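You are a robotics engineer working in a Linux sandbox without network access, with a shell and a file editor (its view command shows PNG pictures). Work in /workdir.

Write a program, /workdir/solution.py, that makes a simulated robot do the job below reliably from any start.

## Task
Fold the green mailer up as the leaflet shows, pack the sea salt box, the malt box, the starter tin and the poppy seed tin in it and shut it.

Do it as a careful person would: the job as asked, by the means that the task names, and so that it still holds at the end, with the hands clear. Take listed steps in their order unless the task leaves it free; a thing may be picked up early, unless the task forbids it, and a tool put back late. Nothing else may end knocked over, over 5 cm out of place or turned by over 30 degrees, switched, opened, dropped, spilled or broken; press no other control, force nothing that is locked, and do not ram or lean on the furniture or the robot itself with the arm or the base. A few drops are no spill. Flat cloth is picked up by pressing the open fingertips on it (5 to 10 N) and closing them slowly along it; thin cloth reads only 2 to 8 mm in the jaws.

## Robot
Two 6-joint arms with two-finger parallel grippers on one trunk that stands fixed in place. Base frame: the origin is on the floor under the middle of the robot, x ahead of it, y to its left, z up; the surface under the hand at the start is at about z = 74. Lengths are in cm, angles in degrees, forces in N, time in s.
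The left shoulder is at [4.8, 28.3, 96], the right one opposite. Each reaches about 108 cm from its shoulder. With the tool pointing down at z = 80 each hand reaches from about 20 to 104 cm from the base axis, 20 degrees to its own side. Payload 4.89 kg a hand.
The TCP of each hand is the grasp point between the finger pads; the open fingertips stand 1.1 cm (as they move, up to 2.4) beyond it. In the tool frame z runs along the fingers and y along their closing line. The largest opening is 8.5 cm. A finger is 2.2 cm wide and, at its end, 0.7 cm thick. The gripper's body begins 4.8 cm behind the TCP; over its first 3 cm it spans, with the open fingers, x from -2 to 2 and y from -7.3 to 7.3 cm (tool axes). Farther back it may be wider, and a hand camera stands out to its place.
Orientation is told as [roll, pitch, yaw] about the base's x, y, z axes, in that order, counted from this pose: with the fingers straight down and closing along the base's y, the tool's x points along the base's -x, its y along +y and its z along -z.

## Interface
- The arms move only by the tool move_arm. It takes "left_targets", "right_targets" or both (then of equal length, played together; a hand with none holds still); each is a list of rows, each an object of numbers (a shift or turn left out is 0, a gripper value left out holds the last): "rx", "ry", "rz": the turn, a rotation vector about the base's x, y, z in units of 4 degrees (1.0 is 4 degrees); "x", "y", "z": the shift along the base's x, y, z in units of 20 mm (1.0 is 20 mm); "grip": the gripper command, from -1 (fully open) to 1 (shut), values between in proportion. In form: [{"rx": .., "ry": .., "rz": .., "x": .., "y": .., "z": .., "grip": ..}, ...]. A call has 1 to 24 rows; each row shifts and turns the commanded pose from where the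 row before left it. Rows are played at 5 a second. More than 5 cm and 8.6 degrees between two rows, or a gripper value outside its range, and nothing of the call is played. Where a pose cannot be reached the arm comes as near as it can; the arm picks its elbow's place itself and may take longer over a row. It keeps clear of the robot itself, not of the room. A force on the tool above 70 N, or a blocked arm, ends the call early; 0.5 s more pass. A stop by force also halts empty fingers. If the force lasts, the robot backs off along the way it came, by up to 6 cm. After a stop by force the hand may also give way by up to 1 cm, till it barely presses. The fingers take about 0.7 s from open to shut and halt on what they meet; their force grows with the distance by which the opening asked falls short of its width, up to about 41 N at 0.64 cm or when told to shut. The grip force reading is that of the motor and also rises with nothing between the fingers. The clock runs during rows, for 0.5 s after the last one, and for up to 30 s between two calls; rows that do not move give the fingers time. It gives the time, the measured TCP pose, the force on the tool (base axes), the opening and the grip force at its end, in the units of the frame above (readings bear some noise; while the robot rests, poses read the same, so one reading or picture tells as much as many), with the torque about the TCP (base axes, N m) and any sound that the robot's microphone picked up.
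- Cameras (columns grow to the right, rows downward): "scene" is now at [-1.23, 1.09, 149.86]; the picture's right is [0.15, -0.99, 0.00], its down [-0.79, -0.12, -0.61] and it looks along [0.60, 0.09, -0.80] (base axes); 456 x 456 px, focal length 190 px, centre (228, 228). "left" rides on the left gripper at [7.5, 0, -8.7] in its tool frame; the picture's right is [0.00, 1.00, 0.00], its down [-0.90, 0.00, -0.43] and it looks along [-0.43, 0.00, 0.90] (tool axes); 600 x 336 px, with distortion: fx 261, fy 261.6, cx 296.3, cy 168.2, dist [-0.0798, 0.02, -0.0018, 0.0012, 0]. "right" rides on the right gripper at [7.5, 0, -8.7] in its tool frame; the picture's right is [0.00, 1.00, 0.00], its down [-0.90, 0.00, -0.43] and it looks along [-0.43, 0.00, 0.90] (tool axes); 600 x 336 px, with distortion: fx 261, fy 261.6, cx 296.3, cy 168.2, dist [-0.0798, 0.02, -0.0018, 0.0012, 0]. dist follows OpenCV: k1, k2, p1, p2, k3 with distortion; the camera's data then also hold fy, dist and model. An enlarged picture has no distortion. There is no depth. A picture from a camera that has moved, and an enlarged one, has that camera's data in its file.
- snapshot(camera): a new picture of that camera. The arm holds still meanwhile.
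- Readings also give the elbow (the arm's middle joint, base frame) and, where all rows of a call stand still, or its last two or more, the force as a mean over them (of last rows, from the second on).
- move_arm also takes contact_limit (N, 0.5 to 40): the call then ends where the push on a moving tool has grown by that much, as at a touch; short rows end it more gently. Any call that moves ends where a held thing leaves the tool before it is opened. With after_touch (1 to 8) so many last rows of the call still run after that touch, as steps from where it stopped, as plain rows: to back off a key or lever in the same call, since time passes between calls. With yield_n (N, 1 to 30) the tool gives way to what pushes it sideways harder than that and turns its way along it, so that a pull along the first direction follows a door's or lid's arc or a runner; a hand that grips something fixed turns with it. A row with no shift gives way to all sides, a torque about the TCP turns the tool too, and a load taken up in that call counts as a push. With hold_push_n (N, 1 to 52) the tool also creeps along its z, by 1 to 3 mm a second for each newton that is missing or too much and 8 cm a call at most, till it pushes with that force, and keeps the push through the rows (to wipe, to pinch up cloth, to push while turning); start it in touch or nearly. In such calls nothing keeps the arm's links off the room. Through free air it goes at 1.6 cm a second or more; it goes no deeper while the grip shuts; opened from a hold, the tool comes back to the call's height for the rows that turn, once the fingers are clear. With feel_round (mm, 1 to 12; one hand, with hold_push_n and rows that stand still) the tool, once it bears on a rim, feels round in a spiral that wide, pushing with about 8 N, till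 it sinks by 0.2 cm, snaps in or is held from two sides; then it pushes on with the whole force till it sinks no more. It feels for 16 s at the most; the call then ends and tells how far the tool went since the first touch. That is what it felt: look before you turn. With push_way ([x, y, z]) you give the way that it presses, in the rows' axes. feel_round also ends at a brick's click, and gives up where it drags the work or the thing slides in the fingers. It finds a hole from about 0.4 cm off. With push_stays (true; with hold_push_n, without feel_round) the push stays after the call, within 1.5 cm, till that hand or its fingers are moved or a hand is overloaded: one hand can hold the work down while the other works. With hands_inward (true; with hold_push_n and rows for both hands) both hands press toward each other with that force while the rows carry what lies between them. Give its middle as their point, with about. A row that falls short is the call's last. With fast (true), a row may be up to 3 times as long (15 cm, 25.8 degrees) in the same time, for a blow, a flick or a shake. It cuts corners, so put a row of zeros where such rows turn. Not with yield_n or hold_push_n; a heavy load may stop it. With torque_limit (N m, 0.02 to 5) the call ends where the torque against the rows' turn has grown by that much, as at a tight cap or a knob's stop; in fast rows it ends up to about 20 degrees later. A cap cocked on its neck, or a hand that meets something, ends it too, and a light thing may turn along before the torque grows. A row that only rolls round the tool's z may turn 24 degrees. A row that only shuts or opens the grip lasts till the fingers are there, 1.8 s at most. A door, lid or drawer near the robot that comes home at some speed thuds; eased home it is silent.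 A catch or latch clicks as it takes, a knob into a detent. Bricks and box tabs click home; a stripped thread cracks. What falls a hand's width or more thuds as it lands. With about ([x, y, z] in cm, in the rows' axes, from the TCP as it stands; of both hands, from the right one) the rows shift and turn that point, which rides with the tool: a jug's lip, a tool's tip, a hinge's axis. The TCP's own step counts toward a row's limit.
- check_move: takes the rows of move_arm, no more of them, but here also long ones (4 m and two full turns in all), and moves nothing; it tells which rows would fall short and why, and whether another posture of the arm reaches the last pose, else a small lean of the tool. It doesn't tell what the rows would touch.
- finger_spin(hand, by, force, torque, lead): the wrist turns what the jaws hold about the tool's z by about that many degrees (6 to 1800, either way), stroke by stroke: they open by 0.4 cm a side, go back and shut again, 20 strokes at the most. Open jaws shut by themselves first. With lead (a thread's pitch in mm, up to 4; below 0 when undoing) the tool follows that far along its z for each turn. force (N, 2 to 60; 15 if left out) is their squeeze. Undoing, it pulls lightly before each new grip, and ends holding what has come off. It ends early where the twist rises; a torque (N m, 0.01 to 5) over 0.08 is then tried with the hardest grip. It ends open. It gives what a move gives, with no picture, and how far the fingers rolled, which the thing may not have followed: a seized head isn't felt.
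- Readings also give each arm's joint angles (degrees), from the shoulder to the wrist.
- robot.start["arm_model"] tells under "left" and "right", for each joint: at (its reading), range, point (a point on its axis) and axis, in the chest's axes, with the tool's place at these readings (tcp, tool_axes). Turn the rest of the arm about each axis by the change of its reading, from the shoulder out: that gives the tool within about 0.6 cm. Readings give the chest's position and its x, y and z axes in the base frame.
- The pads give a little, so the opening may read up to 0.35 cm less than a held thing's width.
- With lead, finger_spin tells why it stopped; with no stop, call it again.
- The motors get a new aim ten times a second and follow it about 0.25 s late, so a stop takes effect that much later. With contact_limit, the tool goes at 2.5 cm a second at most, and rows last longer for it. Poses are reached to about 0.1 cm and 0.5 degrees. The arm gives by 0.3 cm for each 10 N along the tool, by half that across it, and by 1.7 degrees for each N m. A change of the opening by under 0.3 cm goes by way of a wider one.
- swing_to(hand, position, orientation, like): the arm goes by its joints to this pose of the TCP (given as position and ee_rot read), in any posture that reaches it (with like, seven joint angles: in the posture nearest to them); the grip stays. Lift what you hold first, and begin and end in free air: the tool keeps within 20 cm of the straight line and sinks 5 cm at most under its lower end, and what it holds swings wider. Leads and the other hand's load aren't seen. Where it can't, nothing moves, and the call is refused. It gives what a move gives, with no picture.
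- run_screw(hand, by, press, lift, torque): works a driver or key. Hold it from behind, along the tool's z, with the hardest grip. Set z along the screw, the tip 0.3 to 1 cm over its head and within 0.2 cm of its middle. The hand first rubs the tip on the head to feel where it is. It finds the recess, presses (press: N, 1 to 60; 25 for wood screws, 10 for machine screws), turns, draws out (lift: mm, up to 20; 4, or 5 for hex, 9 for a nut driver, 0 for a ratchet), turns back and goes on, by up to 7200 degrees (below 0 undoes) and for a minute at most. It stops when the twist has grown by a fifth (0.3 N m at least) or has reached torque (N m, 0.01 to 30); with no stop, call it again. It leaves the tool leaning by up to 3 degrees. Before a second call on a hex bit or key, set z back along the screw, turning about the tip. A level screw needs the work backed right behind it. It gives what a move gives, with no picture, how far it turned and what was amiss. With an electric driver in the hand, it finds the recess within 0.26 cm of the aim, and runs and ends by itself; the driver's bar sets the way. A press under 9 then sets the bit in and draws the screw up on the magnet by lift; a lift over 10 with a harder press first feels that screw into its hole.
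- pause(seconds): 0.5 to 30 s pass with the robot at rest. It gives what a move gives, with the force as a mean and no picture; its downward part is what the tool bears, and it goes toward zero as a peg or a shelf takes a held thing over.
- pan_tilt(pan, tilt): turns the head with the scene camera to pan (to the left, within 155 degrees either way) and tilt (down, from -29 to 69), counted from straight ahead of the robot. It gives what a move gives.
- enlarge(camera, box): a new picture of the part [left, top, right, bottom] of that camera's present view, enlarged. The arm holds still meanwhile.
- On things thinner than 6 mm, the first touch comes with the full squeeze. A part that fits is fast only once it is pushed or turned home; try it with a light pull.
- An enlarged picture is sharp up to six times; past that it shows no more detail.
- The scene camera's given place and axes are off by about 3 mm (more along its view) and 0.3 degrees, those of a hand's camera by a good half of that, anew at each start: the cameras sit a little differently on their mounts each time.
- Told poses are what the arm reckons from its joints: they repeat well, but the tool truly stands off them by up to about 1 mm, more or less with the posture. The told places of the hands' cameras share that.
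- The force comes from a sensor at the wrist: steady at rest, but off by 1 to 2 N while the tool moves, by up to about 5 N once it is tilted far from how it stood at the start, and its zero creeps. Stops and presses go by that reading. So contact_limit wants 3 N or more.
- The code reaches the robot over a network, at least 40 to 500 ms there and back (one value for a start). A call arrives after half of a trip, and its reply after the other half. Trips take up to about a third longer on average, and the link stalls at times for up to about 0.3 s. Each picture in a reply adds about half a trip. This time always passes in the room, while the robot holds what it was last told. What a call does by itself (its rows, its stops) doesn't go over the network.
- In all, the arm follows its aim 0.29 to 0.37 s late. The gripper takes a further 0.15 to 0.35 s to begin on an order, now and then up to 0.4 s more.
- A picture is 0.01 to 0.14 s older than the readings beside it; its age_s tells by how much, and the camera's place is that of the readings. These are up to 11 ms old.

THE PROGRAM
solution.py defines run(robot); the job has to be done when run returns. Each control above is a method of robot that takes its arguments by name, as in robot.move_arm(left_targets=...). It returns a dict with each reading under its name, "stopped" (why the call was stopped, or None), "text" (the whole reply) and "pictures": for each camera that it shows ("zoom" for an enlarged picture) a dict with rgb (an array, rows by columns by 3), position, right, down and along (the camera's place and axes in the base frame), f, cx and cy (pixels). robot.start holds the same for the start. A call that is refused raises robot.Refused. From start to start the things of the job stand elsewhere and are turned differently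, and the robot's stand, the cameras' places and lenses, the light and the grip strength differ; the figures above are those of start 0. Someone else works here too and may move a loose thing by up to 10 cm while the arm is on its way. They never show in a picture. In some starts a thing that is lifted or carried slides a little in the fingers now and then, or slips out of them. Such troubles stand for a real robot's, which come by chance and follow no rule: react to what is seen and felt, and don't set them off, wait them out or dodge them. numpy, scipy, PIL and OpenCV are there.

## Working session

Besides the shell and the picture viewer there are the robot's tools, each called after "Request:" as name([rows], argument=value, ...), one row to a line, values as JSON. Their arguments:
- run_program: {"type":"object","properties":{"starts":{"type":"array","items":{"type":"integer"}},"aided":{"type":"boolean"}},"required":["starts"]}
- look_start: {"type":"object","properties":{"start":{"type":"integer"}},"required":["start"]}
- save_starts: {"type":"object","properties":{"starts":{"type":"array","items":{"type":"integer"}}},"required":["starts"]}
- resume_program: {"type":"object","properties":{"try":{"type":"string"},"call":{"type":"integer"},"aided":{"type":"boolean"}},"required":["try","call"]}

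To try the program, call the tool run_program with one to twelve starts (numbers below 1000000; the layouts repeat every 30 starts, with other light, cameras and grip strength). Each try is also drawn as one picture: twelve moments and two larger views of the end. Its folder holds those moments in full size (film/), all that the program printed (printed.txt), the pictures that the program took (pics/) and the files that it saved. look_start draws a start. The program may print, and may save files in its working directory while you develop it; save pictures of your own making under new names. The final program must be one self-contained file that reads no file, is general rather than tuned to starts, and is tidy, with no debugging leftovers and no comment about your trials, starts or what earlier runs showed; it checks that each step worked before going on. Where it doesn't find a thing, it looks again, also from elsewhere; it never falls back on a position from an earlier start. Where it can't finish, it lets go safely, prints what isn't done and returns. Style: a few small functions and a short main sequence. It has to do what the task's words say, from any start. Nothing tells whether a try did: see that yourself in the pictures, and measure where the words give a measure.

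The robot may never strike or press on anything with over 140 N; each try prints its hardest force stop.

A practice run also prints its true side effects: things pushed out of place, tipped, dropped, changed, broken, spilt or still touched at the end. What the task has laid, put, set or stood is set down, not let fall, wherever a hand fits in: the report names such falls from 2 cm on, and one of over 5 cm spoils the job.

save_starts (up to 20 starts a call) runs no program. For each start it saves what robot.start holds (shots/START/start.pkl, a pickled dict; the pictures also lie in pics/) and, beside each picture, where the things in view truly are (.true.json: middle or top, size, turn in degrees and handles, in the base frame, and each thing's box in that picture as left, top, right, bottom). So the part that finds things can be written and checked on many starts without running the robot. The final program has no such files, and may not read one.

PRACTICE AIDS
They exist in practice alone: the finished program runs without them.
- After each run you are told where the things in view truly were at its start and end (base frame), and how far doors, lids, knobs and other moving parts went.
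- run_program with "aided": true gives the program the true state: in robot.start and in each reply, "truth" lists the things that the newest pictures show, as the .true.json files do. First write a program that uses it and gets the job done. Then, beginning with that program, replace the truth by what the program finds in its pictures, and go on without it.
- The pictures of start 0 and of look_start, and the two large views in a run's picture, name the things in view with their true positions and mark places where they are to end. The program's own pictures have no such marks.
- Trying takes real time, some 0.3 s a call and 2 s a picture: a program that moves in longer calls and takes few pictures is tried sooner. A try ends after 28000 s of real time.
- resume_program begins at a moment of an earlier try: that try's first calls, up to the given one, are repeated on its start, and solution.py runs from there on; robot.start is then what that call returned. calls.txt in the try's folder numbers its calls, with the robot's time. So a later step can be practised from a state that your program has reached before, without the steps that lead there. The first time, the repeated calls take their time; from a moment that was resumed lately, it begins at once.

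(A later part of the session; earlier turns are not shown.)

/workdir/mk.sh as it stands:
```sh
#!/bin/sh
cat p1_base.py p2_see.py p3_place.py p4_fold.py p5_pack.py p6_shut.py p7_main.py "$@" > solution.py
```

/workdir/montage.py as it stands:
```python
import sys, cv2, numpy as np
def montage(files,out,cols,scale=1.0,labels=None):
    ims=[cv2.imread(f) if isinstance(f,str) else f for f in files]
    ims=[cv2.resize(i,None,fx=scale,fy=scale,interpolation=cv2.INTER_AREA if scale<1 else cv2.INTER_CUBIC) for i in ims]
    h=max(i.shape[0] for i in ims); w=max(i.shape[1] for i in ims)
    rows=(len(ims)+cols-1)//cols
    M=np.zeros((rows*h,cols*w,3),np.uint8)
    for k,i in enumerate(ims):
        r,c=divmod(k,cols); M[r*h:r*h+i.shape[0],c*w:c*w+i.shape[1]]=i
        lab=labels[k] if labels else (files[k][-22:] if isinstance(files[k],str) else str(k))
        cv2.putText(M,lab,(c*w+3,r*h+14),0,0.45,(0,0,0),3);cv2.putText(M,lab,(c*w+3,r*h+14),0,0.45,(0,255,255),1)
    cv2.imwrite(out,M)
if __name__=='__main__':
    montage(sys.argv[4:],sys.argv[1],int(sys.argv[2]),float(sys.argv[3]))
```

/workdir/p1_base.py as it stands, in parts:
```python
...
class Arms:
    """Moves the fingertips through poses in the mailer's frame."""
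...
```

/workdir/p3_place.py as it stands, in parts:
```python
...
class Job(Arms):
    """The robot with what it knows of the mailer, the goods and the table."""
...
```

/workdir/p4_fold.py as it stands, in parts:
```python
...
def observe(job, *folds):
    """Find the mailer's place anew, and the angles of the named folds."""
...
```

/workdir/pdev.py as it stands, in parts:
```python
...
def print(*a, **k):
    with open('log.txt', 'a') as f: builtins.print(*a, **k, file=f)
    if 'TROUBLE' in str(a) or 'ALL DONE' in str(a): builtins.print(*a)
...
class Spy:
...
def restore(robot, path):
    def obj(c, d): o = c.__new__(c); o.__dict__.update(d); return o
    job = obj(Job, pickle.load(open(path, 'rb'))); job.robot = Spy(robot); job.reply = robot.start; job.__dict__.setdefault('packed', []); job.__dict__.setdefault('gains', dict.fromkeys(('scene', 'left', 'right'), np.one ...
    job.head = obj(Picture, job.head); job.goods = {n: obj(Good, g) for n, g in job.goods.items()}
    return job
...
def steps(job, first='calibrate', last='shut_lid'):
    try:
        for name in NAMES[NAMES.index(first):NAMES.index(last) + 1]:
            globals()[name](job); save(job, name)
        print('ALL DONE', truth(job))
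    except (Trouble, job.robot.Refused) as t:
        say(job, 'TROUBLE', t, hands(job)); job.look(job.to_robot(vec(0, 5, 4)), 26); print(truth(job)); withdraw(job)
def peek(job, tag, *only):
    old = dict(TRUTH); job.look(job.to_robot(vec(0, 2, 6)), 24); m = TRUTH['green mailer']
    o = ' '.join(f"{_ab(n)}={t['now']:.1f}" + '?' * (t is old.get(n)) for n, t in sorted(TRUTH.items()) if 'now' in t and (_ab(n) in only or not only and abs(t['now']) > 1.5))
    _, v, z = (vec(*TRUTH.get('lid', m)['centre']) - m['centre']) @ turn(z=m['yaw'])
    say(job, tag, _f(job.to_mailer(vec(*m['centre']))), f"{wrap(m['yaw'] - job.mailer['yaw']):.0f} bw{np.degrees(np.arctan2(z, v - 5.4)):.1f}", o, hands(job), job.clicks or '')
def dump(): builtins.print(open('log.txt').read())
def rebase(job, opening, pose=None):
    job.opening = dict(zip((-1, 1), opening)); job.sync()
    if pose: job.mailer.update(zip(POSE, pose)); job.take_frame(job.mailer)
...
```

View /tmp/m1.png

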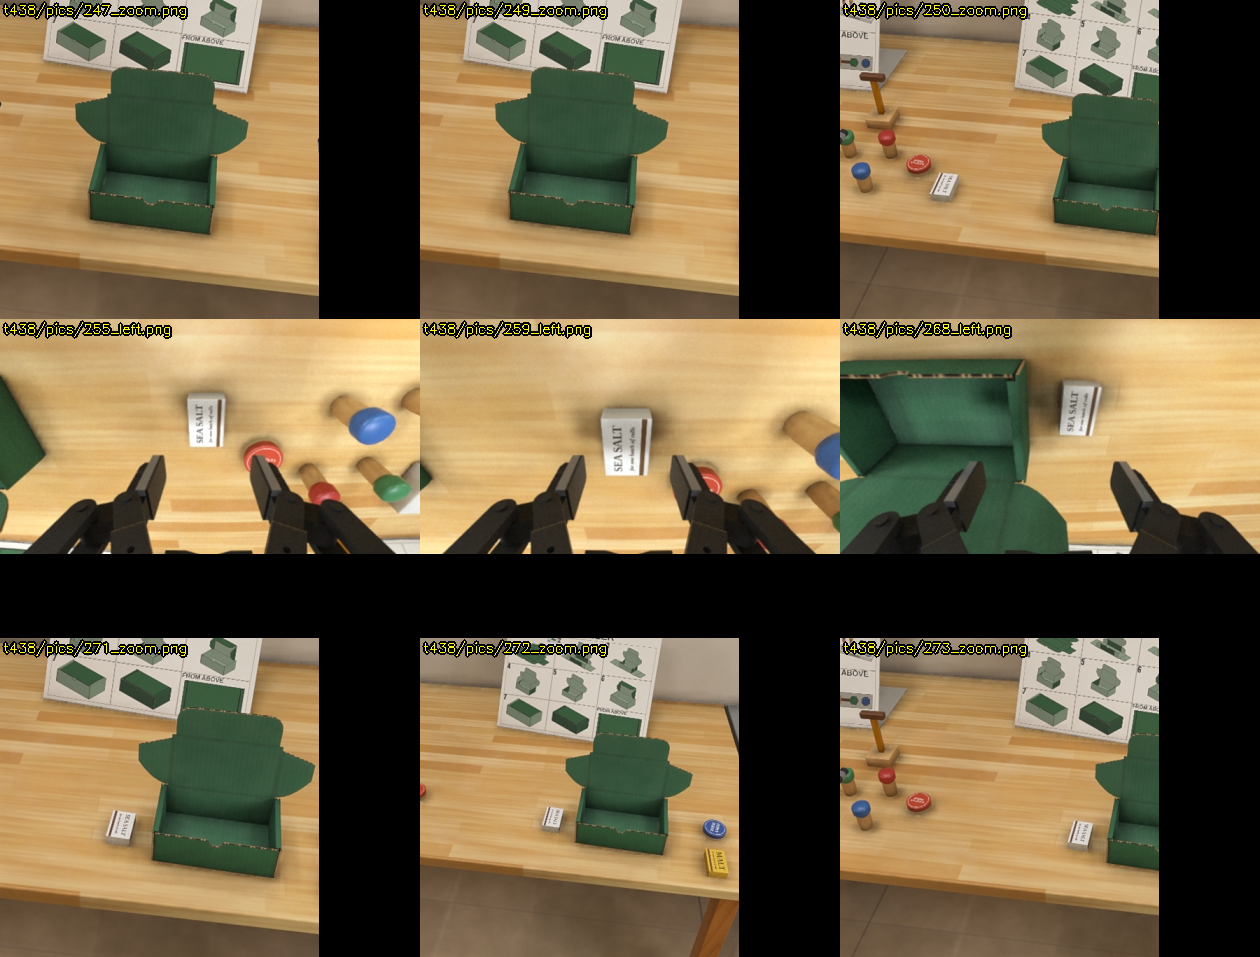

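```bash
cd /workdir && P=runs/102_start452/pics; ls $P | grep png | tail -30 | tr '\n' ' '; python montage.py /tmp/m1.png 3 0.7 $P/268_zoom.png $P/281_left.png $P/303_left.png $P/306_zoom.png $P/328_right.png $P/343_zoom.png
cat > main.py <<'E'
def run(robot):
    builtins.print(robot.start['text'][:900])
    r = robot.enlarge(camera='scene', box=[200, 150, 380, 330])
    for t in r.get('truth') or []:
        if t['name'] in ('green mailer', 'sea salt box'): builtins.print(t['name'], t['centre'], t['yaw'])
    r = robot.snapshot(camera='left')
E
./mk.sh pdev.py main.py
```

```text
192_zoom.png 193_zoom.png 199_zoom.png 206_zoom.png 214_zoom.png 216_zoom.png 217_zoom.png 218_zoom.png 223_left.png 227_left.png 239_left.png 242_zoom.png 243_zoom.png 244_zoom.png 248_right.png 253_right.png 264_right.png 268_zoom.png 269_zoom.png 270_zoom.png 281_left.png 291_left.png 303_left.png 306_zoom.png 307_zoom.png 308_zoom.png 313_right.png 317_right.png 328_right.png 343_zoom.png 
```

View /tmp/m1.png

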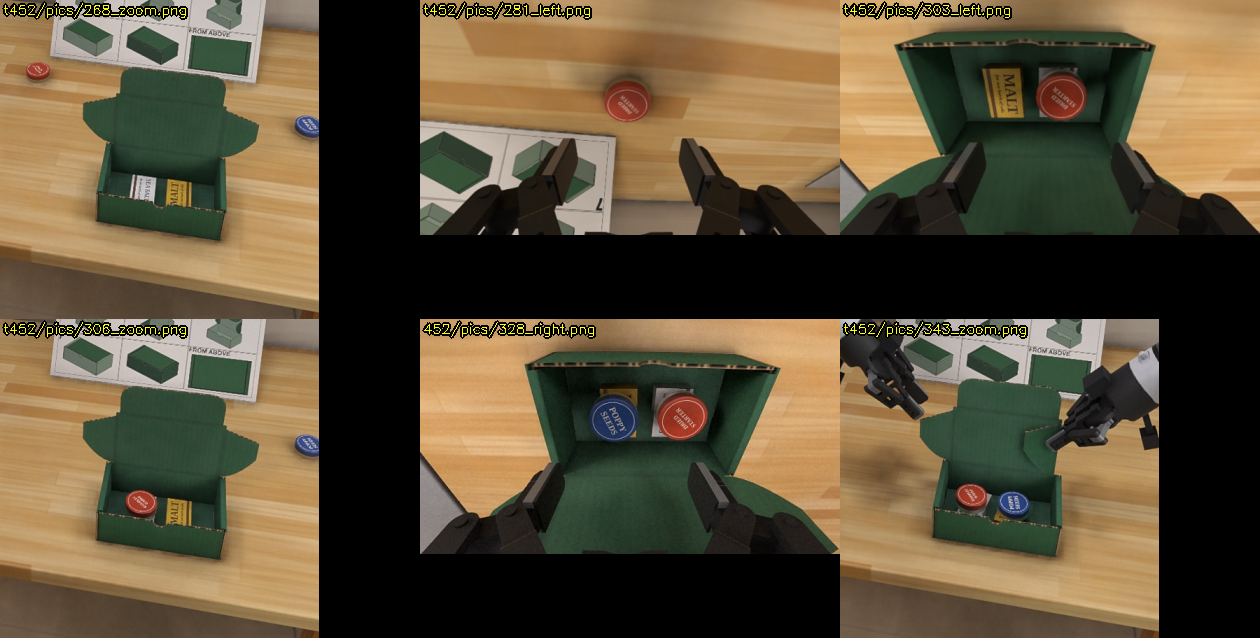

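Request:
resume_program(try="102_start438", call=224, aided=true)

```text
start 438: the program ran to its end; ended at 446 s after 2 calls; force stops 0; side effects: kit salt is still touched; picture: runs/103_start438/film.png
truly, at the start (base frame, cm): green mailer middle [76.7, 4.2, 74.1], turned -57.0 degrees; sea salt box middle [72.7, 32.6, 74.9], turned 118.0 degrees; green mailer inside top [77.0, 4.4, 74.3], turned -57.0 degrees; malt box middle [67.8, -14.6, 74.9], turned 101.0 degrees; starter tin middle [77.6, 42.6, 74.9], turned -97.0 degrees; poppy seed tin middle [74.8, -26.5, 74.9], turned 162.0 degrees; green mailer left inner wall middle [66.1, 20.1, 74.1], turned to 0.0 degrees (shut 90.0, open 0.0); green mailer left wall top middle [68.0, 17.4, 74.1], turned to 0.0 degrees (shut 90.0, open 0.0); green mailer left front ear middle [63.5, 9.1, 74.1], turned to -0.0 degrees (shut 90.0, open 0.0); green mailer left outer wall middle [69.8, 14.5, 74.1], turned to -0.0 degrees (shut 90.0, open 0.0); green mailer left back ear middle [77.3, 18.3, 74.1], turned to 0.0 degrees (shut 90.0, open 0.0); blue handle middle [70.9, 51.0, 77.0], turned 0.0 degrees; green mailer front wall middle [69.6, -0.5, 74.1], turned to 0.0 degrees (shut 90.0, open 0.0); green mailer right front ear middle [76.0, -9.9, 74.1], turned to -0.0 degrees (shut 90.0, open 0.0); green mailer left lid wing middle [84.9, 22.2, 74.1], turned to 0.0 degrees (shut 90.0, open 0.0); green mailer back wall middle [83.7, 8.9, 74.1], turned to -0.0 degrees (shut 90.0, open 0.0)
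truly, at the end (base frame, cm): green mailer middle [72.4, 3.7, 74.1], turned -92.0 degrees; sea salt box middle [71.8, 20.7, 77.0], turned 178.0 degrees; green mailer inside top [72.8, 3.7, 74.3], turned -92.0 degrees; malt box middle [65.6, -25.5, 74.9], turned 180.0 degrees; starter tin middle [77.6, 42.6, 74.9], turned -97.0 degrees; poppy seed tin middle [74.8, -26.5, 74.9], turned 162.0 degrees; green mailer left wall top middle [72.6, 12.7, 80.3], turned to 80.4 degrees (shut 90.0, open 0.0); green mailer left outer wall middle [72.6, 13.0, 77.2], turned to 89.6 degrees (shut 90.0, open 0.0); green mailer left front ear middle [69.6, 12.8, 77.1], turned to 89.5 degrees (shut 90.0, open 0.0); green mailer left inner wall middle [72.6, 12.3, 77.4], turned to 98.8 degrees (shut 90.0, open 0.0); green mailer left lid wing middle [78.0, 14.0, 85.5], turned to 1.1 degrees (shut 90.0, open 0.0); green mailer front wall middle [67.0, 3.8, 77.2], turned to 89.3 degrees (shut 90.0, open 0.0); green mailer back wall middle [77.8, 3.5, 77.2], turned to 89.6 degrees (shut 90.0, open 0.0); green mailer lid middle [77.8, 3.5, 85.5], turned to 0.7 degrees (shut 90.0, open 0.0); green mailer tuck flap middle [77.7, 3.5, 93.4], turned to 1.0 degrees (shut 90.0, open 0.0); green mailer right inner wall middle [72.2, -5.0, 77.3], turned to 97.4 degrees (shut 90.0, open 0.0)
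truly, parts that move: green mailer left inner wall turns from 90 (shut) to 0 (open) degrees: 0 at the start, -0.1 to 110 on the way, 98.8 at the end; green mailer left wall top turns from 90 (shut) to 0 (open) degrees: 0 at the start, -0.1 to 99.2 on the way, 80.4 at the end; green mailer left front ear turns from 90 (shut) to 0 (open) degrees: -0 at the start, -0 to 166 on the way, 89.5 at the end; green mailer left outer wall turns from 90 (shut) to 0 (open) degrees: -0 at the start, -0 to 90.3 on the way, 89.6 at the end; green mailer left back ear turns from 90 (shut) to 0 (open) degrees: 0 at the start, -68.5 to 158.2 on the way, 89.5 at the end; green mailer front wall turns from 90 (shut) to 0 (open) degrees: 0 at the start, -2.9 to 89.7 on the way, 89.3 at the end; green mailer right front ear turns from 90 (shut) to 0 (open) degrees: -0 at the start, -0 to 167.5 on the way, 89.5 at the end; green mailer left lid wing turns from 90 (shut) to 0 (open) degrees: 0 at the start, 0 to 7.1 on the way, 1.1 at the end
clock: 445.4
left_position: [71.61, 20.74, 79.81]
left_ee_rot: [-0.1, -8.1, -1.9]
left_wrist_force: [0.6, -0.4, -0.9]
left_moment: [0.09, 0.07, 0.01]
left_width: 3.8
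left_gripper_force: 27.5
left_joint angles: [7.0, 37.9, 0.0, 95.9, 141.9, 90.6, 5.0]
left_elbow: [31.9, 38.09, 129.5]
right_position: [54.05, -46.0, 96.34]
right_ee_rot: [0.1, 0.0, -1.7]
right_wrist_force: [-1.4, -1.1, 0.7]
right_moment: [0.16, -0.19, -0.02]
right_width: 0.0
right_gripper_force: 22.2
right_joint angles: [-20.9, 2.0, 0.0, 115.2, 117.1, 89.9, -19.2]
right_elbow: [7.59, -41.88, 138.49]
left joints allow a turn about the tool's z of: [180.0, -170.0]
chest position: [-0.01, 0.0, 96.0]
chest axes: [[1.0, 0.0, 0.0], [0.0, 1.0, 0.0], [0.0, 0.0, 1.0]]
head pan, tilt: [7.7, 37.2]
green mailer [72.4, 3.7, 74.1] -92.0
sea salt box [71.8, 20.7, 77.1] 178.0
```

Request:
resume_program(try="102_start438", call=225, aided=true)

```text
start 438: the program ran to its end; ended at 449 s after 2 calls; force stops 1, the hardest at 74 N; side effects: kit box left side is still touched; kit salt is still touched; kit box left roll is still touched; picture: runs/104_start438/film.png
truly, at the start (base frame, cm): green mailer middle [76.7, 4.2, 74.1], turned -57.0 degrees; sea salt box middle [72.7, 32.6, 74.9], turned 118.0 degrees; green mailer inside top [77.0, 4.4, 74.3], turned -57.0 degrees; malt box middle [67.8, -14.6, 74.9], turned 101.0 degrees; starter tin middle [77.6, 42.6, 74.9], turned -97.0 degrees; poppy seed tin middle [74.8, -26.5, 74.9], turned 162.0 degrees; green mailer left inner wall middle [66.1, 20.1, 74.1], turned to 0.0 degrees (shut 90.0, open 0.0); green mailer left wall top middle [68.0, 17.4, 74.1], turned to 0.0 degrees (shut 90.0, open 0.0); green mailer left front ear middle [63.5, 9.1, 74.1], turned to -0.0 degrees (shut 90.0, open 0.0); green mailer left outer wall middle [69.8, 14.5, 74.1], turned to -0.0 degrees (shut 90.0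, open 0.0); green mailer left back ear middle [77.3, 18.3, 74.1], turned to 0.0 degrees (shut 90.0, open 0.0); blue handle middle [70.9, 51.0, 77.0], turned 0.0 degrees; green mailer front wall middle [69.6, -0.5, 74.1], turned to 0.0 degrees (shut 90.0, open 0.0); green mailer right front ear middle [76.0, -9.9, 74.1], turned to -0.0 degrees (shut 90.0, open 0.0); green mailer left lid wing middle [84.9, 22.2, 74.1], turned to 0.0 degrees (shut 90.0, open 0.0); green mailer back wall middle [83.7, 8.9, 74.1], turned to -0.0 degrees (shut 90.0, open 0.0)
truly, at the end (base frame, cm): green mailer middle [72.9, -6.1, 74.1], turned -93.0 degrees; sea salt box middle [73.0, 6.0, 79.8], turned 176.0 degrees; green mailer inside top [73.3, -6.1, 74.3], turned -93.0 degrees; malt box middle [65.6, -25.5, 74.9], turned 180.0 degrees; poppy seed tin middle [74.8, -26.5, 74.9], turned 162.0 degrees; green mailer left wall top middle [73.4, 2.9, 80.2], turned to 92.8 degrees (shut 90.0, open 0.0); green mailer left outer wall middle [73.4, 3.2, 77.2], turned to 90.0 degrees (shut 90.0, open 0.0); green mailer left inner wall middle [73.4, 2.5, 77.2], turned to 86.5 degrees (shut 90.0, open 0.0); green mailer left front ear middle [70.3, 3.1, 77.1], turned to 89.6 degrees (shut 90.0, open 0.0); green mailer left lid wing middle [78.8, 4.1, 85.5], turned to 1.1 degrees (shut 90.0, open 0.0); green mailer front wall middle [67.5, -5.8, 77.2], turned to 89.2 degrees (shut 90.0, open 0.0); green mailer lid middle [78.3, -6.4, 85.5], turned to 0.6 degrees (shut 90.0, open 0.0); green mailer back wall middle [78.3, -6.4, 77.2], turned to 89.6 degrees (shut 90.0, open 0.0); green mailer tuck flap middle [78.2, -6.4, 93.4], turned to 1.0 degrees (shut 90.0, open 0.0); green mailer right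 wall top middle [72.4, -15.1, 80.3], turned to 81.9 degrees (shut 90.0, open 0.0); green mailer right inner wall middle [72.4, -14.7, 77.3], turned to 97.4 degrees (shut 90.0, open 0.0)
truly, parts that move: green mailer left inner wall turns from 90 (shut) to 0 (open) degrees: 0 at the start, 0 to 86.5 on the way, 86.5 at the end; green mailer left wall top turns from 90 (shut) to 0 (open) degrees: 0 at the start, 0 to 92.8 on the way, 92.8 at the end; green mailer left front ear turns from 90 (shut) to 0 (open) degrees: -0 at the start, -0 to 89.7 on the way, 89.6 at the end; green mailer left outer wall turns from 90 (shut) to 0 (open) degrees: -0 at the start, -0 to 90.2 on the way, 90 at the end; green mailer left back ear turns from 90 (shut) to 0 (open) degrees: 0 at the start, 0 to 0 on the way, 0 at the end; green mailer front wall turns from 90 (shut) to 0 (open) degrees: 0 at the start, 0 to 89.3 on the way, 89.2 at the end; green mailer right front ear turns from 90 (shut) to 0 (open) degrees: -0 at the start, -0 to -0 on the way, -0 at the end; green mailer left lid wing turns from 90 (shut) to 0 (open) degrees: 0 at the start, 0 to 1.1 on the way, 1.1 at the end
clock: 448.7
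left_position: [72.74, 6.25, 81.91]
left_ee_rot: [-3.6, -8.8, -1.9]
left_wrist_force: [-0.3, 1.4, 4.9]
left_moment: [-0.01, 0.14, -0.01]
left_width: 4.03
left_gripper_force: 27.6
left_joint angles: [17.6, 42.8, 0.0, 83.2, 135.5, 88.9, 15.5]
left_elbow: [33.3, 32.59, 127.2]
right_position: [54.02, -46.04, 96.35]
right_ee_rot: [0.1, 0.0, -1.7]
right_wrist_force: [-1.3, -1.3, 0.3]
right_moment: [0.16, -0.17, 0.0]
right_width: 0.0
right_gripper_force: 22.2
right_joint angles: [-20.9, 2.0, 0.0, 115.2, 117.1, 89.9, -19.2]
right_elbow: [7.59, -41.88, 138.49]
left joints allow a turn about the tool's z of: [190.0, -160.0]
chest position: [-0.03, -0.03, 96.0]
chest axes: [[1.0, -0.0003, 0.0003], [0.0003, 1.0, 0.0003], [-0.0003, -0.0003, 1.0]]
head pan, tilt: [7.7, 37.2]
stops so far: 1, the hardest at 74 N
stopped in row 11 (left hand): the force on the tool passed its limit at 74 N 
green mailer [72.9, -6.1, 74.1] -93.0
sea salt box [73.0, 6.0, 79.8] 176.0
```

```bash
cd /workdir && cat > main.py <<'E'
def run(robot):
    job = Job(Spy(robot))
    steps(job, 'calibrate', 'pack_goods')
    go = job.move
    def traced(*a, **k):
        r = go(*a, **k); peek(job, 'mv', 'BW', 'LID', 'LLW', 'RLW'); return r
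    peek(job, 'before')
    job.move = traced
    steps(job, 'fold_wings', 'fold_wings')
    builtins.print(''.join(open('log.txt').readlines()[-45:]))
E
./mk.sh pdev.py main.py
```

```text
(no output)
```

Request:
run_program(starts=[452], aided=true)

```text
start 452: the program crashed; ended at 622 s after 323 calls; force stops 0; side effects: kit box lid is still touched; kit box right dust is still touched; picture: runs/105_start452/film.png
truly, at the start (base frame, cm): green mailer middle [72.8, 5.4, 74.1], turned -79.0 degrees; sea salt box middle [73.7, 37.6, 74.9], turned 98.0 degrees; green mailer inside top [73.2, 5.5, 74.3], turned -79.0 degrees; malt box middle [90.5, -14.4, 74.9], turned -1.0 degrees; starter tin middle [101.1, 27.1, 74.9], turned -136.0 degrees; poppy seed tin middle [94.5, -24.4, 74.9], turned 23.0 degrees; green mailer left front ear middle [62.4, 14.9, 74.1], turned to -0.0 degrees (shut 90.0, open 0.0); green mailer left inner wall middle [69.1, 24.2, 74.1], turned to 0.0 degrees (shut 90.0, open 0.0); green mailer left wall top middle [69.7, 20.9, 74.1], turned to 0.0 degrees (shut 90.0, open 0.0); green mailer left outer wall middle [70.4, 17.6, 74.1], turned to -0.0 degrees (shut 90.0, open 0.0); green mailer front wall middle [64.6, 3.8, 74.1], turned to 0.0 degrees (shut 90.0, open 0.0); green mailer right front ear middle [66.9, -7.4, 74.1], turned to -0.0 degrees (shut 90.0, open 0.0); green mailer left back ear middle [78.7, 18.2, 74.1], turned to 0.0 degrees (shut 90.0, open 0.0); green mailer right inner wall middle [76.6, -13.3, 74.1], turned to 0.0 degrees (shut 90.0, open 0.0); green mailer right wall top middle [75.9, -10.1, 74.1], turned to 0.0 degrees (shut 90.0, open 0.0); green mailer right outer wall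 middle [75.3, -6.7, 74.1], turned to -0.0 degrees (shut 90.0, open 0.0)
truly, at the end (base frame, cm): green mailer middle [72.8, 0.5, 74.2], turned -91.0 degrees; sea salt box middle [73.4, 3.8, 75.3], turned 180.0 degrees; green mailer inside top [73.2, 0.5, 74.3], turned -91.0 degrees; malt box middle [73.2, -2.2, 75.3], turned -1.0 degrees; starter tin middle [73.1, 3.9, 77.2], turned -139.0 degrees; poppy seed tin middle [73.0, -2.7, 77.2], turned 23.0 degrees; green mailer right lid wing middle [78.3, -5.5, 85.5], turned to 172.0 degrees (shut 90.0, open 0.0); green mailer lid middle [78.7, 0.5, 85.5], turned to -4.8 degrees (shut 90.0, open 0.0); green mailer left lid wing middle [76.5, 8.7, 85.7], turned to 88.9 degrees (shut 90.0, open 0.0); green mailer right wall top middle [72.7, -8.5, 80.3], turned to 81.2 degrees (shut 90.0, open 0.0); green mailer tuck flap middle [79.3, 0.4, 93.4], turned to 1.0 degrees (shut 90.0, open 0.0); green mailer right inner wall middle [72.7, -8.1, 77.4], turned to 98.0 degrees (shut 90.0, open 0.0); green mailer right outer wall middle [72.7, -8.8, 77.2], turned to 89.6 degrees (shut 90.0, open 0.0); green mailer back wall middle [78.2, 0.5, 77.2], turned to 89.9 degrees (shut 90.0, open 0.0); green mailer right front ear middle [69.6, -8.5, 77.1], turned to 89.5 degrees (shut 90.0, open 0.0); green mailer left wall top middle [72.9, 9.5, 80.3], turned to 84.7 degrees (shut 90.0, open 0.0)
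truly, parts that move: green mailer left front ear turns from 90 (shut) to 0 (open) degrees: -0 at the start, -0 to 168.1 on the way, 89.5 at the end; green mailer left inner wall turns from 90 (shut) to 0 (open) degrees: 0 at the start, 0 to 100 on the way, 94.6 at the end; green mailer left wall top turns from 90 (shut) to 0 (open) degrees: 0 at the start, 0 to 98.9 on the way, 84.7 at the end; green mailer left outer wall turns from 90 (shut) to 0 (open) degrees: -0 at the start, -0 to 90.3 on the way, 89.6 at the end; green mailer front wall turns from 90 (shut) to 0 (open) degrees: 0 at the start, -3 to 90 on the way, 89.2 at the end; green mailer right front ear turns from 90 (shut) to 0 (open) degrees: -0 at the start, -0 to 166.8 on the way, 89.5 at the end; green mailer left back ear turns from 90 (shut) to 0 (open) degrees: 0 at the start, -71.1 to 159.4 on the way, 89.5 at the end; green mailer right inner wall turns from 90 (shut) to 0 (open) degrees: 0 at the start, 0 to 108.9 on the way, 98 at the end
ALL DONE err [0.08 0.00] 0.6 | BW=90 FW=89 LBE=90 LFE=90 LIW=95 LOW=90 LWT=85 RBE=90 RFE=90 RIW=98 ROW=90 RWT=81
Traceback (most recent call last):
  File "solution.py", line 1563, in run
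    steps(job, 'fold_wings', 'fold_wings')
    ~~~~~^^^^^^^^^^^^^^^^^^^^^^^^^^^^^^^^^
  File "solution.py", line 1541, in steps
    globals()[name](job); save(job, name)
                          ~~~~^^^^^^^^^^^
  File "solution.py", line 1531, in save
    pickle.dump(d, open(f'job_{tag}.pkl', 'wb')); say(job, 'SAVED', tag)
    ~~~~~~~~~~~^^^^^^^^^^^^^^^^^^^^^^^^^^^^^^^^^
AttributeError: Can't get local object 'run.<locals>.traced'
```

```bash
cd /workdir && grep -A30 "SAVED pack_goods" runs/105_start452/log.txt | cut -c1-200; cat > main.py <<'E'
def run(robot):
    job = restore(robot, '/workdir/runs/105_start452/job_pack_goods.pkl')
    rebase(job, (0, 0))
    observe(job)
    go = Arms.move
    def traced(*a, **k):
        r = go(*a, **k); peek(job, 'mv', 'BW', 'LID', 'LLW', 'RLW'); return r
    peek(job, 'before')
    Arms.move = traced
    steps(job, 'fold_wings', 'fold_wings')
    dump()
E
./mk.sh pdev.py main.py
```

```text
578s #297 SAVED pack_goods
ALL DONE err [0.08 0.00] 0.6 | BW=90 FW=89 LBE=90 LFE=90 LIW=95 LOW=90 LWT=85 RBE=90 RFE=90 RIW=98 ROW=90 RWT=81
578s #298 before [-0.1 -0.0 0.1] -1 bw90.5 BW=90.1? FW=89.2 LBE=89.5? LFE=89.5? LIW=94.6? LOW=89.6? LWT=84.7? RBE=89.5 RFE=89.5 RIW=98.1 ROW=89.6 RWT=81.2 l[-45.8 -17.7 20.0] F[-0 -0 -0] w0.0 r[27.0 -
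584s #300 mv [-0.1 -0.0 0.1] -1 bw90.5 BW=90.1 LLW=1.1 LID=1.0 RLW=1.1 l[-5.1 6.5 13.0] F[0 -2 2] w5.0 r[27.0 -8.0 14.0] F[2 -1 0] w0.0 2
586s #302 mv [-0.1 0.6 0.2] 0 bw87.5 BW=90.1 LLW=0.9 LID=-4.5 RLW=1.1 l[-5.2 6.6 13.0] F[0 -2 1] w0.3 r[27.0 -8.0 14.0] F[1 -1 1] w0.0 2
591s #304 mv [-0.1 0.6 0.2] 0 bw87.5 BW=90.1? LLW=0.9 LID=-4.6 RLW=1.1 l[-5.2 6.6 13.0] F[1 -1 1] w0.3 r[11.8 9.5 11.8] F[3 -0 -1] w0.0 2
597s #306 mv [-0.1 0.5 0.2] -1 bw87.5 BW=90.1? LLW=0.3 LID=-4.9 RLW=172.0 l[-5.2 6.5 13.0] F[-1 -2 1] w0.3 r[6.3 6.2 11.8] F[3 1 -1] w0.7 2
599s #308 mv [-0.1 0.5 0.2] -1 bw87.5 BW=90.1? LLW=0.3 LID=-4.9 RLW=172.0 l[-5.2 6.5 13.0] F[-0 -2 2] w0.3 r[6.3 6.2 11.8] F[3 0 -1] w0.7 2
602s #310 mv [-0.1 0.5 0.2] -1 bw87.5 BW=90.1? LLW=0.3 LID=-4.9 RLW=172.0 l[-5.2 6.6 13.0] F[0 -1 2] w4.0 r[6.3 6.2 11.8] F[3 -0 -1] w0.7 2
604s #312 mv [-0.2 0.6 0.2] -1 bw88.0 BW=90.0 LLW=0.3 LID=-4.8 RLW=172.0 l[-12.7 7.3 21.1] F[1 -2 1] w4.0 r[6.3 6.2 11.9] F[3 0 -2] w0.7 2
607s #314 mv [-0.2 0.6 0.2] -2 bw87.5 BW=90.0? LLW=0.3 LID=-4.8 RLW=172.0 l[-11.7 9.4 11.7] F[0 -1 2] w0.0 r[6.3 6.2 11.8] F[3 0 -2] w0.7 2
   stop: stopped in row 19 (left hand): the held thing left the tool
   stop: stopped in row 1 (left hand): the held thing left the tool
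616s #318 mv [-0.1 0.5 0.2] -1 bw87.5 BW=90.0? LLW=158.1 LID=-4.9 RLW=172.0 l[-6.3 5.9 11.9] F[0 -1 2] w1.4 r[6.3 6.2 11.8] F[3 -0 -1] w0.7 2
620s #320 mv [-0.2 0.6 0.2] -1 bw87.5 BW=90.0? LLW=88.9 LID=-4.8 RLW=172.0 l[-9.8 5.6 11.9] F[0 -2 2] w3.8 r[6.3 6.2 11.8] F[3 0 -1] w0.7 2
621s #322 mv [-0.2 0.6 0.2] -2 bw87.5 BW=89.9 LLW=88.9 LID=-4.8 RLW=172.0 l[-13.8 5.9 16.4] F[0 -2 1] w3.8 r[6.3 6.2 11.8] F[4 1 -2] w0.7 2
621s #323 observe [72.8 0.4 -90.4] e[0.1 0.0]1 LW=88/89
```

Request:
resume_program(try="102_start452", call=284, aided=true)

```text
start 452: the program ran to its end; ended at 607 s after 25 calls; force stops 0; side effects: kit box lid is still touched; kit box right dust is still touched; picture: runs/106_start452/film.png
truly, at the start (base frame, cm): green mailer middle [72.8, 5.4, 74.1], turned -79.0 degrees; sea salt box middle [73.7, 37.6, 74.9], turned 98.0 degrees; green mailer inside top [73.2, 5.5, 74.3], turned -79.0 degrees; malt box middle [90.5, -14.4, 74.9], turned -1.0 degrees; starter tin middle [101.1, 27.1, 74.9], turned -136.0 degrees; poppy seed tin middle [94.5, -24.4, 74.9], turned 23.0 degrees; green mailer left front ear middle [62.4, 14.9, 74.1], turned to -0.0 degrees (shut 90.0, open 0.0); green mailer left inner wall middle [69.1, 24.2, 74.1], turned to 0.0 degrees (shut 90.0, open 0.0); green mailer left wall top middle [69.7, 20.9, 74.1], turned to 0.0 degrees (shut 90.0, open 0.0); green mailer left outer wall middle [70.4, 17.6, 74.1], turned to -0.0 degrees (shut 90.0, open 0.0); green mailer front wall middle [64.6, 3.8, 74.1], turned to 0.0 degrees (shut 90.0, open 0.0); green mailer right front ear middle [66.9, -7.4, 74.1], turned to -0.0 degrees (shut 90.0, open 0.0); green mailer left back ear middle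 [78.7, 18.2, 74.1], turned to 0.0 degrees (shut 90.0, open 0.0); green mailer right inner wall middle [76.6, -13.3, 74.1], turned to 0.0 degrees (shut 90.0, open 0.0); green mailer right wall top middle [75.9, -10.1, 74.1], turned to 0.0 degrees (shut 90.0, open 0.0); green mailer right outer wall middle [75.3, -6.7, 74.1], turned to -0.0 degrees (shut 90.0, open 0.0)
truly, at the end (base frame, cm): green mailer middle [73.0, 0.8, 74.2], turned -91.0 degrees; sea salt box middle [73.5, 3.6, 75.3], turned 179.0 degrees; green mailer inside top [73.4, 0.8, 74.3], turned -91.0 degrees; malt box middle [73.5, -2.0, 75.3], turned -1.0 degrees; starter tin middle [73.1, 4.4, 77.2], turned -134.0 degrees; poppy seed tin middle [73.3, -2.5, 77.1], turned 23.0 degrees; green mailer right lid wing middle [78.6, -5.3, 85.5], turned to 172.0 degrees (shut 90.0, open 0.0); green mailer lid middle [79.0, 0.7, 85.5], turned to -4.6 degrees (shut 90.0, open 0.0); green mailer left lid wing middle [76.9, 9.0, 85.7], turned to 88.2 degrees (shut 90.0, open 0.0); green mailer right wall top middle [72.8, -8.2, 80.3], turned to 80.8 degrees (shut 90.0, open 0.0); green mailer tuck flap middle [79.7, 0.7, 93.4], turned to 1.0 degrees (shut 90.0, open 0.0); green mailer right inner wall middle [72.9, -7.8, 77.4], turned to 98.4 degrees (shut 90.0, open 0.0); green mailer right outer wall middle [72.8, -8.6, 77.2], turned to 89.6 degrees (shut 90.0, open 0.0); green mailer back wall middle [78.4, 0.7, 77.2], turned to 89.2 degrees (shut 90.0, open 0.0); green mailer right front ear middle [69.8, -8.2, 77.1], turned to 89.5 degrees (shut 90.0, open 0.0); green mailer left wall top middle [73.2, 9.8, 80.3], turned to 80.6 degrees (shut 90.0, open 0.0)
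truly, parts that move: green mailer left front ear turns from 90 (shut) to 0 (open) degrees: -0 at the start, -0 to 169.6 on the way, 89.5 at the end; green mailer left inner wall turns from 90 (shut) to 0 (open) degrees: 0 at the start, 0 to 109.4 on the way, 98.6 at the end; green mailer left wall top turns from 90 (shut) to 0 (open) degrees: 0 at the start, 0 to 99.2 on the way, 80.6 at the end; green mailer left outer wall turns from 90 (shut) to 0 (open) degrees: -0 at the start, -0 to 90.4 on the way, 89.6 at the end; green mailer front wall turns from 90 (shut) to 0 (open) degrees: 0 at the start, -2.9 to 89.7 on the way, 89.1 at the end; green mailer right front ear turns from 90 (shut) to 0 (open) degrees: -0 at the start, -0 to 166.5 on the way, 89.5 at the end; green mailer left back ear turns from 90 (shut) to 0 (open) degrees: 0 at the start, -71.8 to 159.1 on the way, 89.5 at the end; green mailer right inner wall turns from 90 (shut) to 0 (open) degrees: 0 at the start, 0 to 108.9 on the way, 98.4 at the end
ALL DONE err [0.13 0.05] 0.2 | BW=89 FW=89 LBE=90 LFE=90 LIW=99 LLW=88 LOW=90 LWT=81 LID=-5 RBE=90 RFE=90 RIW=98 RLW=172 ROW=90 RWT=81
0s #1 observe [72.5 0.4 -89.4] e[0.2 0.1]1
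0s #2 before [-0.2 -0.1 0.1] -1 bw89.5 FW=89.1 RBE=89.5 RFE=89.5 RIW=98.4 ROW=89.6 RWT=80.8 l[-45.7 -18.0 19.9] F[0 -0 -0] w0.0 r[27.0 -8.1 14.0] F[1 -1 -0] w0.0 2
572s #4 mv [-0.2 -0.1 0.1] -1 bw89.5 BW=89.4 LLW=2.0 LID=0.9 RLW=1.1 l[-5.2 6.5 13.0] F[0 -1 2] w5.1 r[27.0 -8.1 14.0] F[1 -0 -0] w0.0 2
574s #6 mv [-0.2 0.2 0.4] -1 bw85.9 BW=89.4 LLW=2.0 LID=-2.2 RLW=1.1 l[-5.2 6.5 13.0] F[1 -2 2] w0.3 r[27.0 -8.1 14.0] F[1 -0 0] w0.0 2
579s #8 mv [-0.1 0.3 0.3] -1 bw86.4 BW=89.4? LLW=1.9 LID=-2.9 RLW=1.1 l[-5.2 6.5 13.0] F[1 -2 2] w0.3 r[11.8 9.4 11.7] F[3 -0 -1] w0.0 2
585s #10 mv [-0.2 0.4 0.1] -1 bw87.0 BW=89.4? LLW=1.1 LID=-4.3 RLW=172.0 l[-5.2 6.5 13.0] F[0 -1 2] w0.3 r[6.3 6.2 11.9] F[4 -0 -1] w0.7 2
587s #12 mv [-0.2 0.4 0.1] -1 bw87.0 BW=89.4? LLW=1.1 LID=-4.4 RLW=172.0 l[-5.2 6.5 13.0] F[0 -0 2] w0.3 r[6.3 6.2 11.9] F[3 -2 -1] w0.7 2
590s #14 mv [-0.3 0.4 0.2] -2 bw87.0 BW=89.4? LLW=1.1 LID=-4.4 RLW=172.0 l[-5.2 6.5 13.0] F[0 -2 2] w4.0 r[6.3 6.2 11.9] F[3 -1 -1] w0.7 2
592s #16 mv [-0.3 0.5 0.2] -2 bw87.0 BW=89.3 LLW=1.1 LID=-4.5 RLW=172.0 l[-12.7 7.2 21.0] F[1 -1 2] w4.0 r[6.2 6.2 11.9] F[4 0 -1] w0.7 2
595s #18 mv [-0.4 0.5 0.2] -2 bw87.0 BW=89.3? LLW=1.1 LID=-4.5 RLW=172.0 l[-11.7 9.4 11.8] F[0 -2 2] w0.0 r[6.2 6.2 11.9] F[2 0 -1] w0.7 2
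601s #20 mv [-0.3 0.5 0.2] -2 bw87.5 BW=89.3? LLW=154.0 LID=-4.6 RLW=172.0 l[-6.3 5.9 12.0] F[-1 -1 2] w1.7 r[6.2 6.2 11.9] F[4 -1 -1] w0.7 2
604s #22 mv [-0.4 0.5 0.2] -2 bw87.0 BW=89.3? LLW=88.2 LID=-4.5 RLW=172.0 l[-9.8 5.5 12.0] F[1 -2 2] w3.8 r[6.2 6.2 11.9] F[3 0 -1] w0.7 2
606s #24 mv [-0.4 0.5 0.2] -2 bw87.0 BW=89.2 LLW=88.2 LID=-4.6 RLW=172.0 l[-13.8 5.9 16.4] F[1 -2 2] w3.8 r[6.2 6.2 11.9] F[4 -0 -2] w0.7 2
606s #25 observe [73.0 0.7 -90.8] e[0.1 0.0]0 LW=87/88
606s #25 SAVED fold_wings
ALL DONE err [0.13 0.05] 0.2 | BW=89 FW=89 LBE=90 LFE=90 LIW=99 LLW=88 LOW=90 LWT=81 LID=-5 RBE=90 RFE=90 RIW=98 RLW=172 ROW=90 RWT=81
```

```bash
cd /workdir && cat > main.py <<'E'
def run(robot):
    builtins.print(robot.start['text'][:1400])
    r = robot.enlarge(camera='scene', box=[200, 130, 380, 310])
    for t in r.get('truth') or []:
        if t['name'] in ('green mailer', 'sea salt box'): builtins.print(t['name'], t['centre'], t['yaw'])
E
./mk.sh pdev.py main.py
```

```text
(no output)
```

Request:
resume_program(try="102_start452", call=289, aided=true)

```text
start 452: the program ran to its end; ended at 589 s after 1 calls; force stops 0; side effects: kit box lid is still touched; kit box right dust is still touched; kit box left dust is still touched; picture: runs/107_start452/film.png
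truly, at the start (base frame, cm): green mailer middle [72.8, 5.4, 74.1], turned -79.0 degrees; sea salt box middle [73.7, 37.6, 74.9], turned 98.0 degrees; green mailer inside top [73.2, 5.5, 74.3], turned -79.0 degrees; malt box middle [90.5, -14.4, 74.9], turned -1.0 degrees; starter tin middle [101.1, 27.1, 74.9], turned -136.0 degrees; poppy seed tin middle [94.5, -24.4, 74.9], turned 23.0 degrees; green mailer left front ear middle [62.4, 14.9, 74.1], turned to -0.0 degrees (shut 90.0, open 0.0); green mailer left inner wall middle [69.1, 24.2, 74.1], turned to 0.0 degrees (shut 90.0, open 0.0); green mailer left wall top middle [69.7, 20.9, 74.1], turned to 0.0 degrees (shut 90.0, open 0.0); green mailer left outer wall middle [70.4, 17.6, 74.1], turned to -0.0 degrees (shut 90.0, open 0.0); green mailer front wall middle [64.6, 3.8, 74.1], turned to 0.0 degrees (shut 90.0, open 0.0); green mailer right front ear middle [66.9, -7.4, 74.1], turned to -0.0 degrees (shut 90.0, open 0.0); green mailer left back ear middle [78.7, 18.2, 74.1], turned to 0.0 degrees (shut 90.0, open 0.0); green mailer right inner wall middle [76.6, -13.3, 74.1], turned to 0.0 degrees (shut 90.0, open 0.0); green mailer right wall top middle [75.9, -10.1, 74.1], turned to 0.0 degrees (shut 90.0, open 0.0); green mailer right outer wall middle [75.3, -6.7, 74.1], turned to -0.0 degrees (shut 90.0, open 0.0)
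truly, at the end (base frame, cm): green mailer middle [72.9, 0.7, 74.2], turned -90.0 degrees; sea salt box middle [73.3, 3.5, 75.3], turned -180.0 degrees; green mailer inside top [73.3, 0.7, 74.3], turned -90.0 degrees; malt box middle [73.4, -2.1, 75.3], turned 0.0 degrees; starter tin middle [73.0, 4.3, 77.2], turned -132.0 degrees; poppy seed tin middle [73.2, -2.6, 77.2], turned 24.0 degrees; green mailer right lid wing middle [78.5, -5.2, 85.5], turned to 172.0 degrees (shut 90.0, open 0.0); green mailer left lid wing middle [78.7, 11.2, 85.5], turned to 1.7 degrees (shut 90.0, open 0.0); green mailer lid middle [78.8, 0.7, 85.5], turned to -3.9 degrees (shut 90.0, open 0.0); green mailer tuck flap middle [79.5, 0.7, 93.4], turned to 1.0 degrees (shut 90.0, open 0.0); green mailer right wall top middle [72.9, -8.3, 80.3], turned to 80.8 degrees (shut 90.0, open 0.0); green mailer left wall top middle [72.9, 9.8, 80.3], turned to 80.6 degrees (shut 90.0, open 0.0); green mailer right inner wall middle [72.9, -7.9, 77.4], turned to 98.4 degrees (shut 90.0, open 0.0); green mailer right outer wall middle [72.9, -8.6, 77.3], turned to 89.6 degrees (shut 90.0, open 0.0); green mailer left inner wall middle [72.9, 9.4, 77.4], turned to 98.6 degrees (shut 90.0, open 0.0); green mailer left outer wall middle [72.9, 10.1, 77.3], turned to 89.6 degrees (shut 90.0, open 0.0)
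truly, parts that move: green mailer left front ear turns from 90 (shut) to 0 (open) degrees: -0 at the start, -0 to 89.5 on the way, 89.5 at the end; green mailer left inner wall turns from 90 (shut) to 0 (open) degrees: 0 at the start, 0 to 98.6 on the way, 98.6 at the end; green mailer left wall top turns from 90 (shut) to 0 (open) degrees: 0 at the start, 0 to 80.6 on the way, 80.6 at the end; green mailer left outer wall turns from 90 (shut) to 0 (open) degrees: -0 at the start, -0 to 89.6 on the way, 89.6 at the end; green mailer front wall turns from 90 (shut) to 0 (open) degrees: 0 at the start, 0 to 89.1 on the way, 89.1 at the end; green mailer right front ear turns from 90 (shut) to 0 (open) degrees: -0 at the start, -0 to 89.5 on the way, 89.5 at the end; green mailer left back ear turns from 90 (shut) to 0 (open) degrees: 0 at the start, 0 to 0 on the way, 0 at the end; green mailer right inner wall turns from 90 (shut) to 0 (open) degrees: 0 at the start, 0 to 98.4 on the way, 98.4 at the end
clock: 588.9
left_position: [79.09, 7.46, 88.77]
left_ee_rot: [-6.8, -42.7, -85.1]
left_wrist_force: [-2.0, 3.5, 2.6]
left_mean force: [-2.03, 3.76, 2.41]
left_moment: [0.29, -0.13, -0.05]
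left_width: 0.3
left_gripper_force: 36.5
left_joint angles: [3.5, 46.7, 0.0, 71.4, 116.7, 46.9, -84.7]
left_elbow: [36.81, 39.39, 125.1]
right_position: [78.89, -7.53, 87.65]
right_ee_rot: [6.6, -42.3, 86.1]
right_wrist_force: [-0.3, -7.6, -0.8]
right_mean force: [-0.52, -7.7, -0.77]
right_moment: [0.3, -0.03, -0.07]
right_width: 0.61
right_gripper_force: 7.6
right_joint angles: [3.6, 47.4, 0.0, 71.6, 116.8, 47.3, -85.9]
right_elbow: [37.2, -39.3, 124.78]
right joints allow a turn about the tool's z of: [260.0, -90.0]
chest position: [-0.0, 0.01, 96.01]
chest axes: [[1.0, 0.0, 0.0], [0.0, 1.0, 0.0], [0.0, 0.0, 1.0]]
head pan, tilt: [11.5, 32.0]
green mailer [72.9, 0.7, 74.2] -90.0
sea salt box [73.3, 3.5, 75.3] -180.0
```

Request:
resume_program(try="102_start452", call=292, aided=true)

```text
start 452: the program ran to its end; ended at 596 s after 1 calls; force stops 0; side effects: kit box lid is still touched; kit box right dust is still touched; picture: runs/108_start452/film.png
truly, at the start (base frame, cm): green mailer middle [72.8, 5.4, 74.1], turned -79.0 degrees; sea salt box middle [73.7, 37.6, 74.9], turned 98.0 degrees; green mailer inside top [73.2, 5.5, 74.3], turned -79.0 degrees; malt box middle [90.5, -14.4, 74.9], turned -1.0 degrees; starter tin middle [101.1, 27.1, 74.9], turned -136.0 degrees; poppy seed tin middle [94.5, -24.4, 74.9], turned 23.0 degrees; green mailer left front ear middle [62.4, 14.9, 74.1], turned to -0.0 degrees (shut 90.0, open 0.0); green mailer left inner wall middle [69.1, 24.2, 74.1], turned to 0.0 degrees (shut 90.0, open 0.0); green mailer left wall top middle [69.7, 20.9, 74.1], turned to 0.0 degrees (shut 90.0, open 0.0); green mailer left outer wall middle [70.4, 17.6, 74.1], turned to -0.0 degrees (shut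 90.0, open 0.0); green mailer front wall middle [64.6, 3.8, 74.1], turned to 0.0 degrees (shut 90.0, open 0.0); green mailer right front ear middle [66.9, -7.4, 74.1], turned to -0.0 degrees (shut 90.0, open 0.0); green mailer left back ear middle [78.7, 18.2, 74.1], turned to 0.0 degrees (shut 90.0, open 0.0); green mailer right inner wall middle [76.6, -13.3, 74.1], turned to 0.0 degrees (shut 90.0, open 0.0); green mailer right wall top middle [75.9, -10.1, 74.1], turned to 0.0 degrees (shut 90.0, open 0.0); green mailer right outer wall middle [75.3, -6.7, 74.1], turned to -0.0 degrees (shut 90.0, open 0.0)
truly, at the end (base frame, cm): green mailer middle [73.1, 1.0, 74.1], turned -91.0 degrees; sea salt box middle [73.6, 3.8, 75.2], turned 179.0 degrees; green mailer inside top [73.5, 1.0, 74.3], turned -91.0 degrees; malt box middle [73.6, -1.8, 75.2], turned -1.0 degrees; starter tin middle [73.2, 4.5, 77.1], turned -133.0 degrees; poppy seed tin middle [73.4, -2.3, 77.1], turned 23.0 degrees; green mailer right lid wing middle [78.5, -5.1, 85.5], turned to 172.0 degrees (shut 90.0, open 0.0); green mailer left lid wing middle [79.0, 11.3, 85.5], turned to 1.7 degrees (shut 90.0, open 0.0); green mailer lid middle [78.9, 0.9, 85.5], turned to -3.3 degrees (shut 90.0, open 0.0); green mailer right wall top middle [72.9, -8.0, 80.3], turned to 80.8 degrees (shut 90.0, open 0.0); green mailer tuck flap middle [79.4, 0.9, 93.4], turned to 1.0 degrees (shut 90.0, open 0.0); green mailer left wall top middle [73.2, 10.0, 80.3], turned to 80.6 degrees (shut 90.0, open 0.0); green mailer right inner wall middle [72.9, -7.7, 77.4], turned to 98.4 degrees (shut 90.0, open 0.0); green mailer right outer wall middle [72.9, -8.4, 77.2], turned to 89.6 degrees (shut 90.0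, open 0.0); green mailer back wall middle [78.5, 0.9, 77.2], turned to 89.3 degrees (shut 90.0, open 0.0); green mailer left outer wall middle [73.2, 10.3, 77.2], turned to 89.6 degrees (shut 90.0, open 0.0)
truly, parts that move: green mailer left front ear turns from 90 (shut) to 0 (open) degrees: -0 at the start, -0 to -0 on the way, -0 at the end; green mailer left inner wall turns from 90 (shut) to 0 (open) degrees: 0 at the start, 0 to 98.6 on the way, 98.6 at the end; green mailer left wall top turns from 90 (shut) to 0 (open) degrees: 0 at the start, 0 to 80.6 on the way, 80.6 at the end; green mailer left outer wall turns from 90 (shut) to 0 (open) degrees: -0 at the start, -0 to 89.6 on the way, 89.6 at the end; green mailer front wall turns from 90 (shut) to 0 (open) degrees: 0 at the start, 0 to 89 on the way, 89 at the end; green mailer right front ear turns from 90 (shut) to 0 (open) degrees: -0 at the start, -0 to 89.5 on the way, 89.5 at the end; green mailer left back ear turns from 90 (shut) to 0 (open) degrees: 0 at the start, 0 to 0 on the way, 0 at the end; green mailer right inner wall turns from 90 (shut) to 0 (open) degrees: 0 at the start, 0 to 98.4 on the way, 98.4 at the end
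clock: 595.5
left_position: [81.93, 13.82, 87.53]
left_ee_rot: [-6.9, -42.6, -84.8]
left_wrist_force: [-1.3, -0.4, 2.2]
left_moment: [0.31, -0.13, 0.12]
left_width: 0.0
left_gripper_force: 34.3
left_joint angles: [-1.3, 49.1, 0.0, 67.7, 111.0, 47.3, -91.0]
left_elbow: [38.11, 42.0, 123.8]
right_position: [78.85, -7.4, 87.63]
right_ee_rot: [6.6, -42.5, 86.1]
right_wrist_force: [-0.1, -2.5, -1.4]
right_moment: [0.5, 0.07, -0.02]
right_width: 0.61
right_gripper_force: 7.8
right_joint angles: [3.7, 47.4, 0.0, 71.7, 117.1, 47.2, -85.8]
right_elbow: [37.2, -39.3, 124.78]
left joints allow a turn about the tool's z of: [80.0, -260.0]
chest position: [-0.0, 0.01, 96.01]
chest axes: [[1.0, -0.0001, 0.0], [0.0001, 1.0, 0.0], [0.0, 0.0, 1.0]]
head pan, tilt: [11.5, 32.0]
green mailer [73.1, 1.0, 74.1] -91.0
sea salt box [73.6, 3.8, 75.2] 179.0
```

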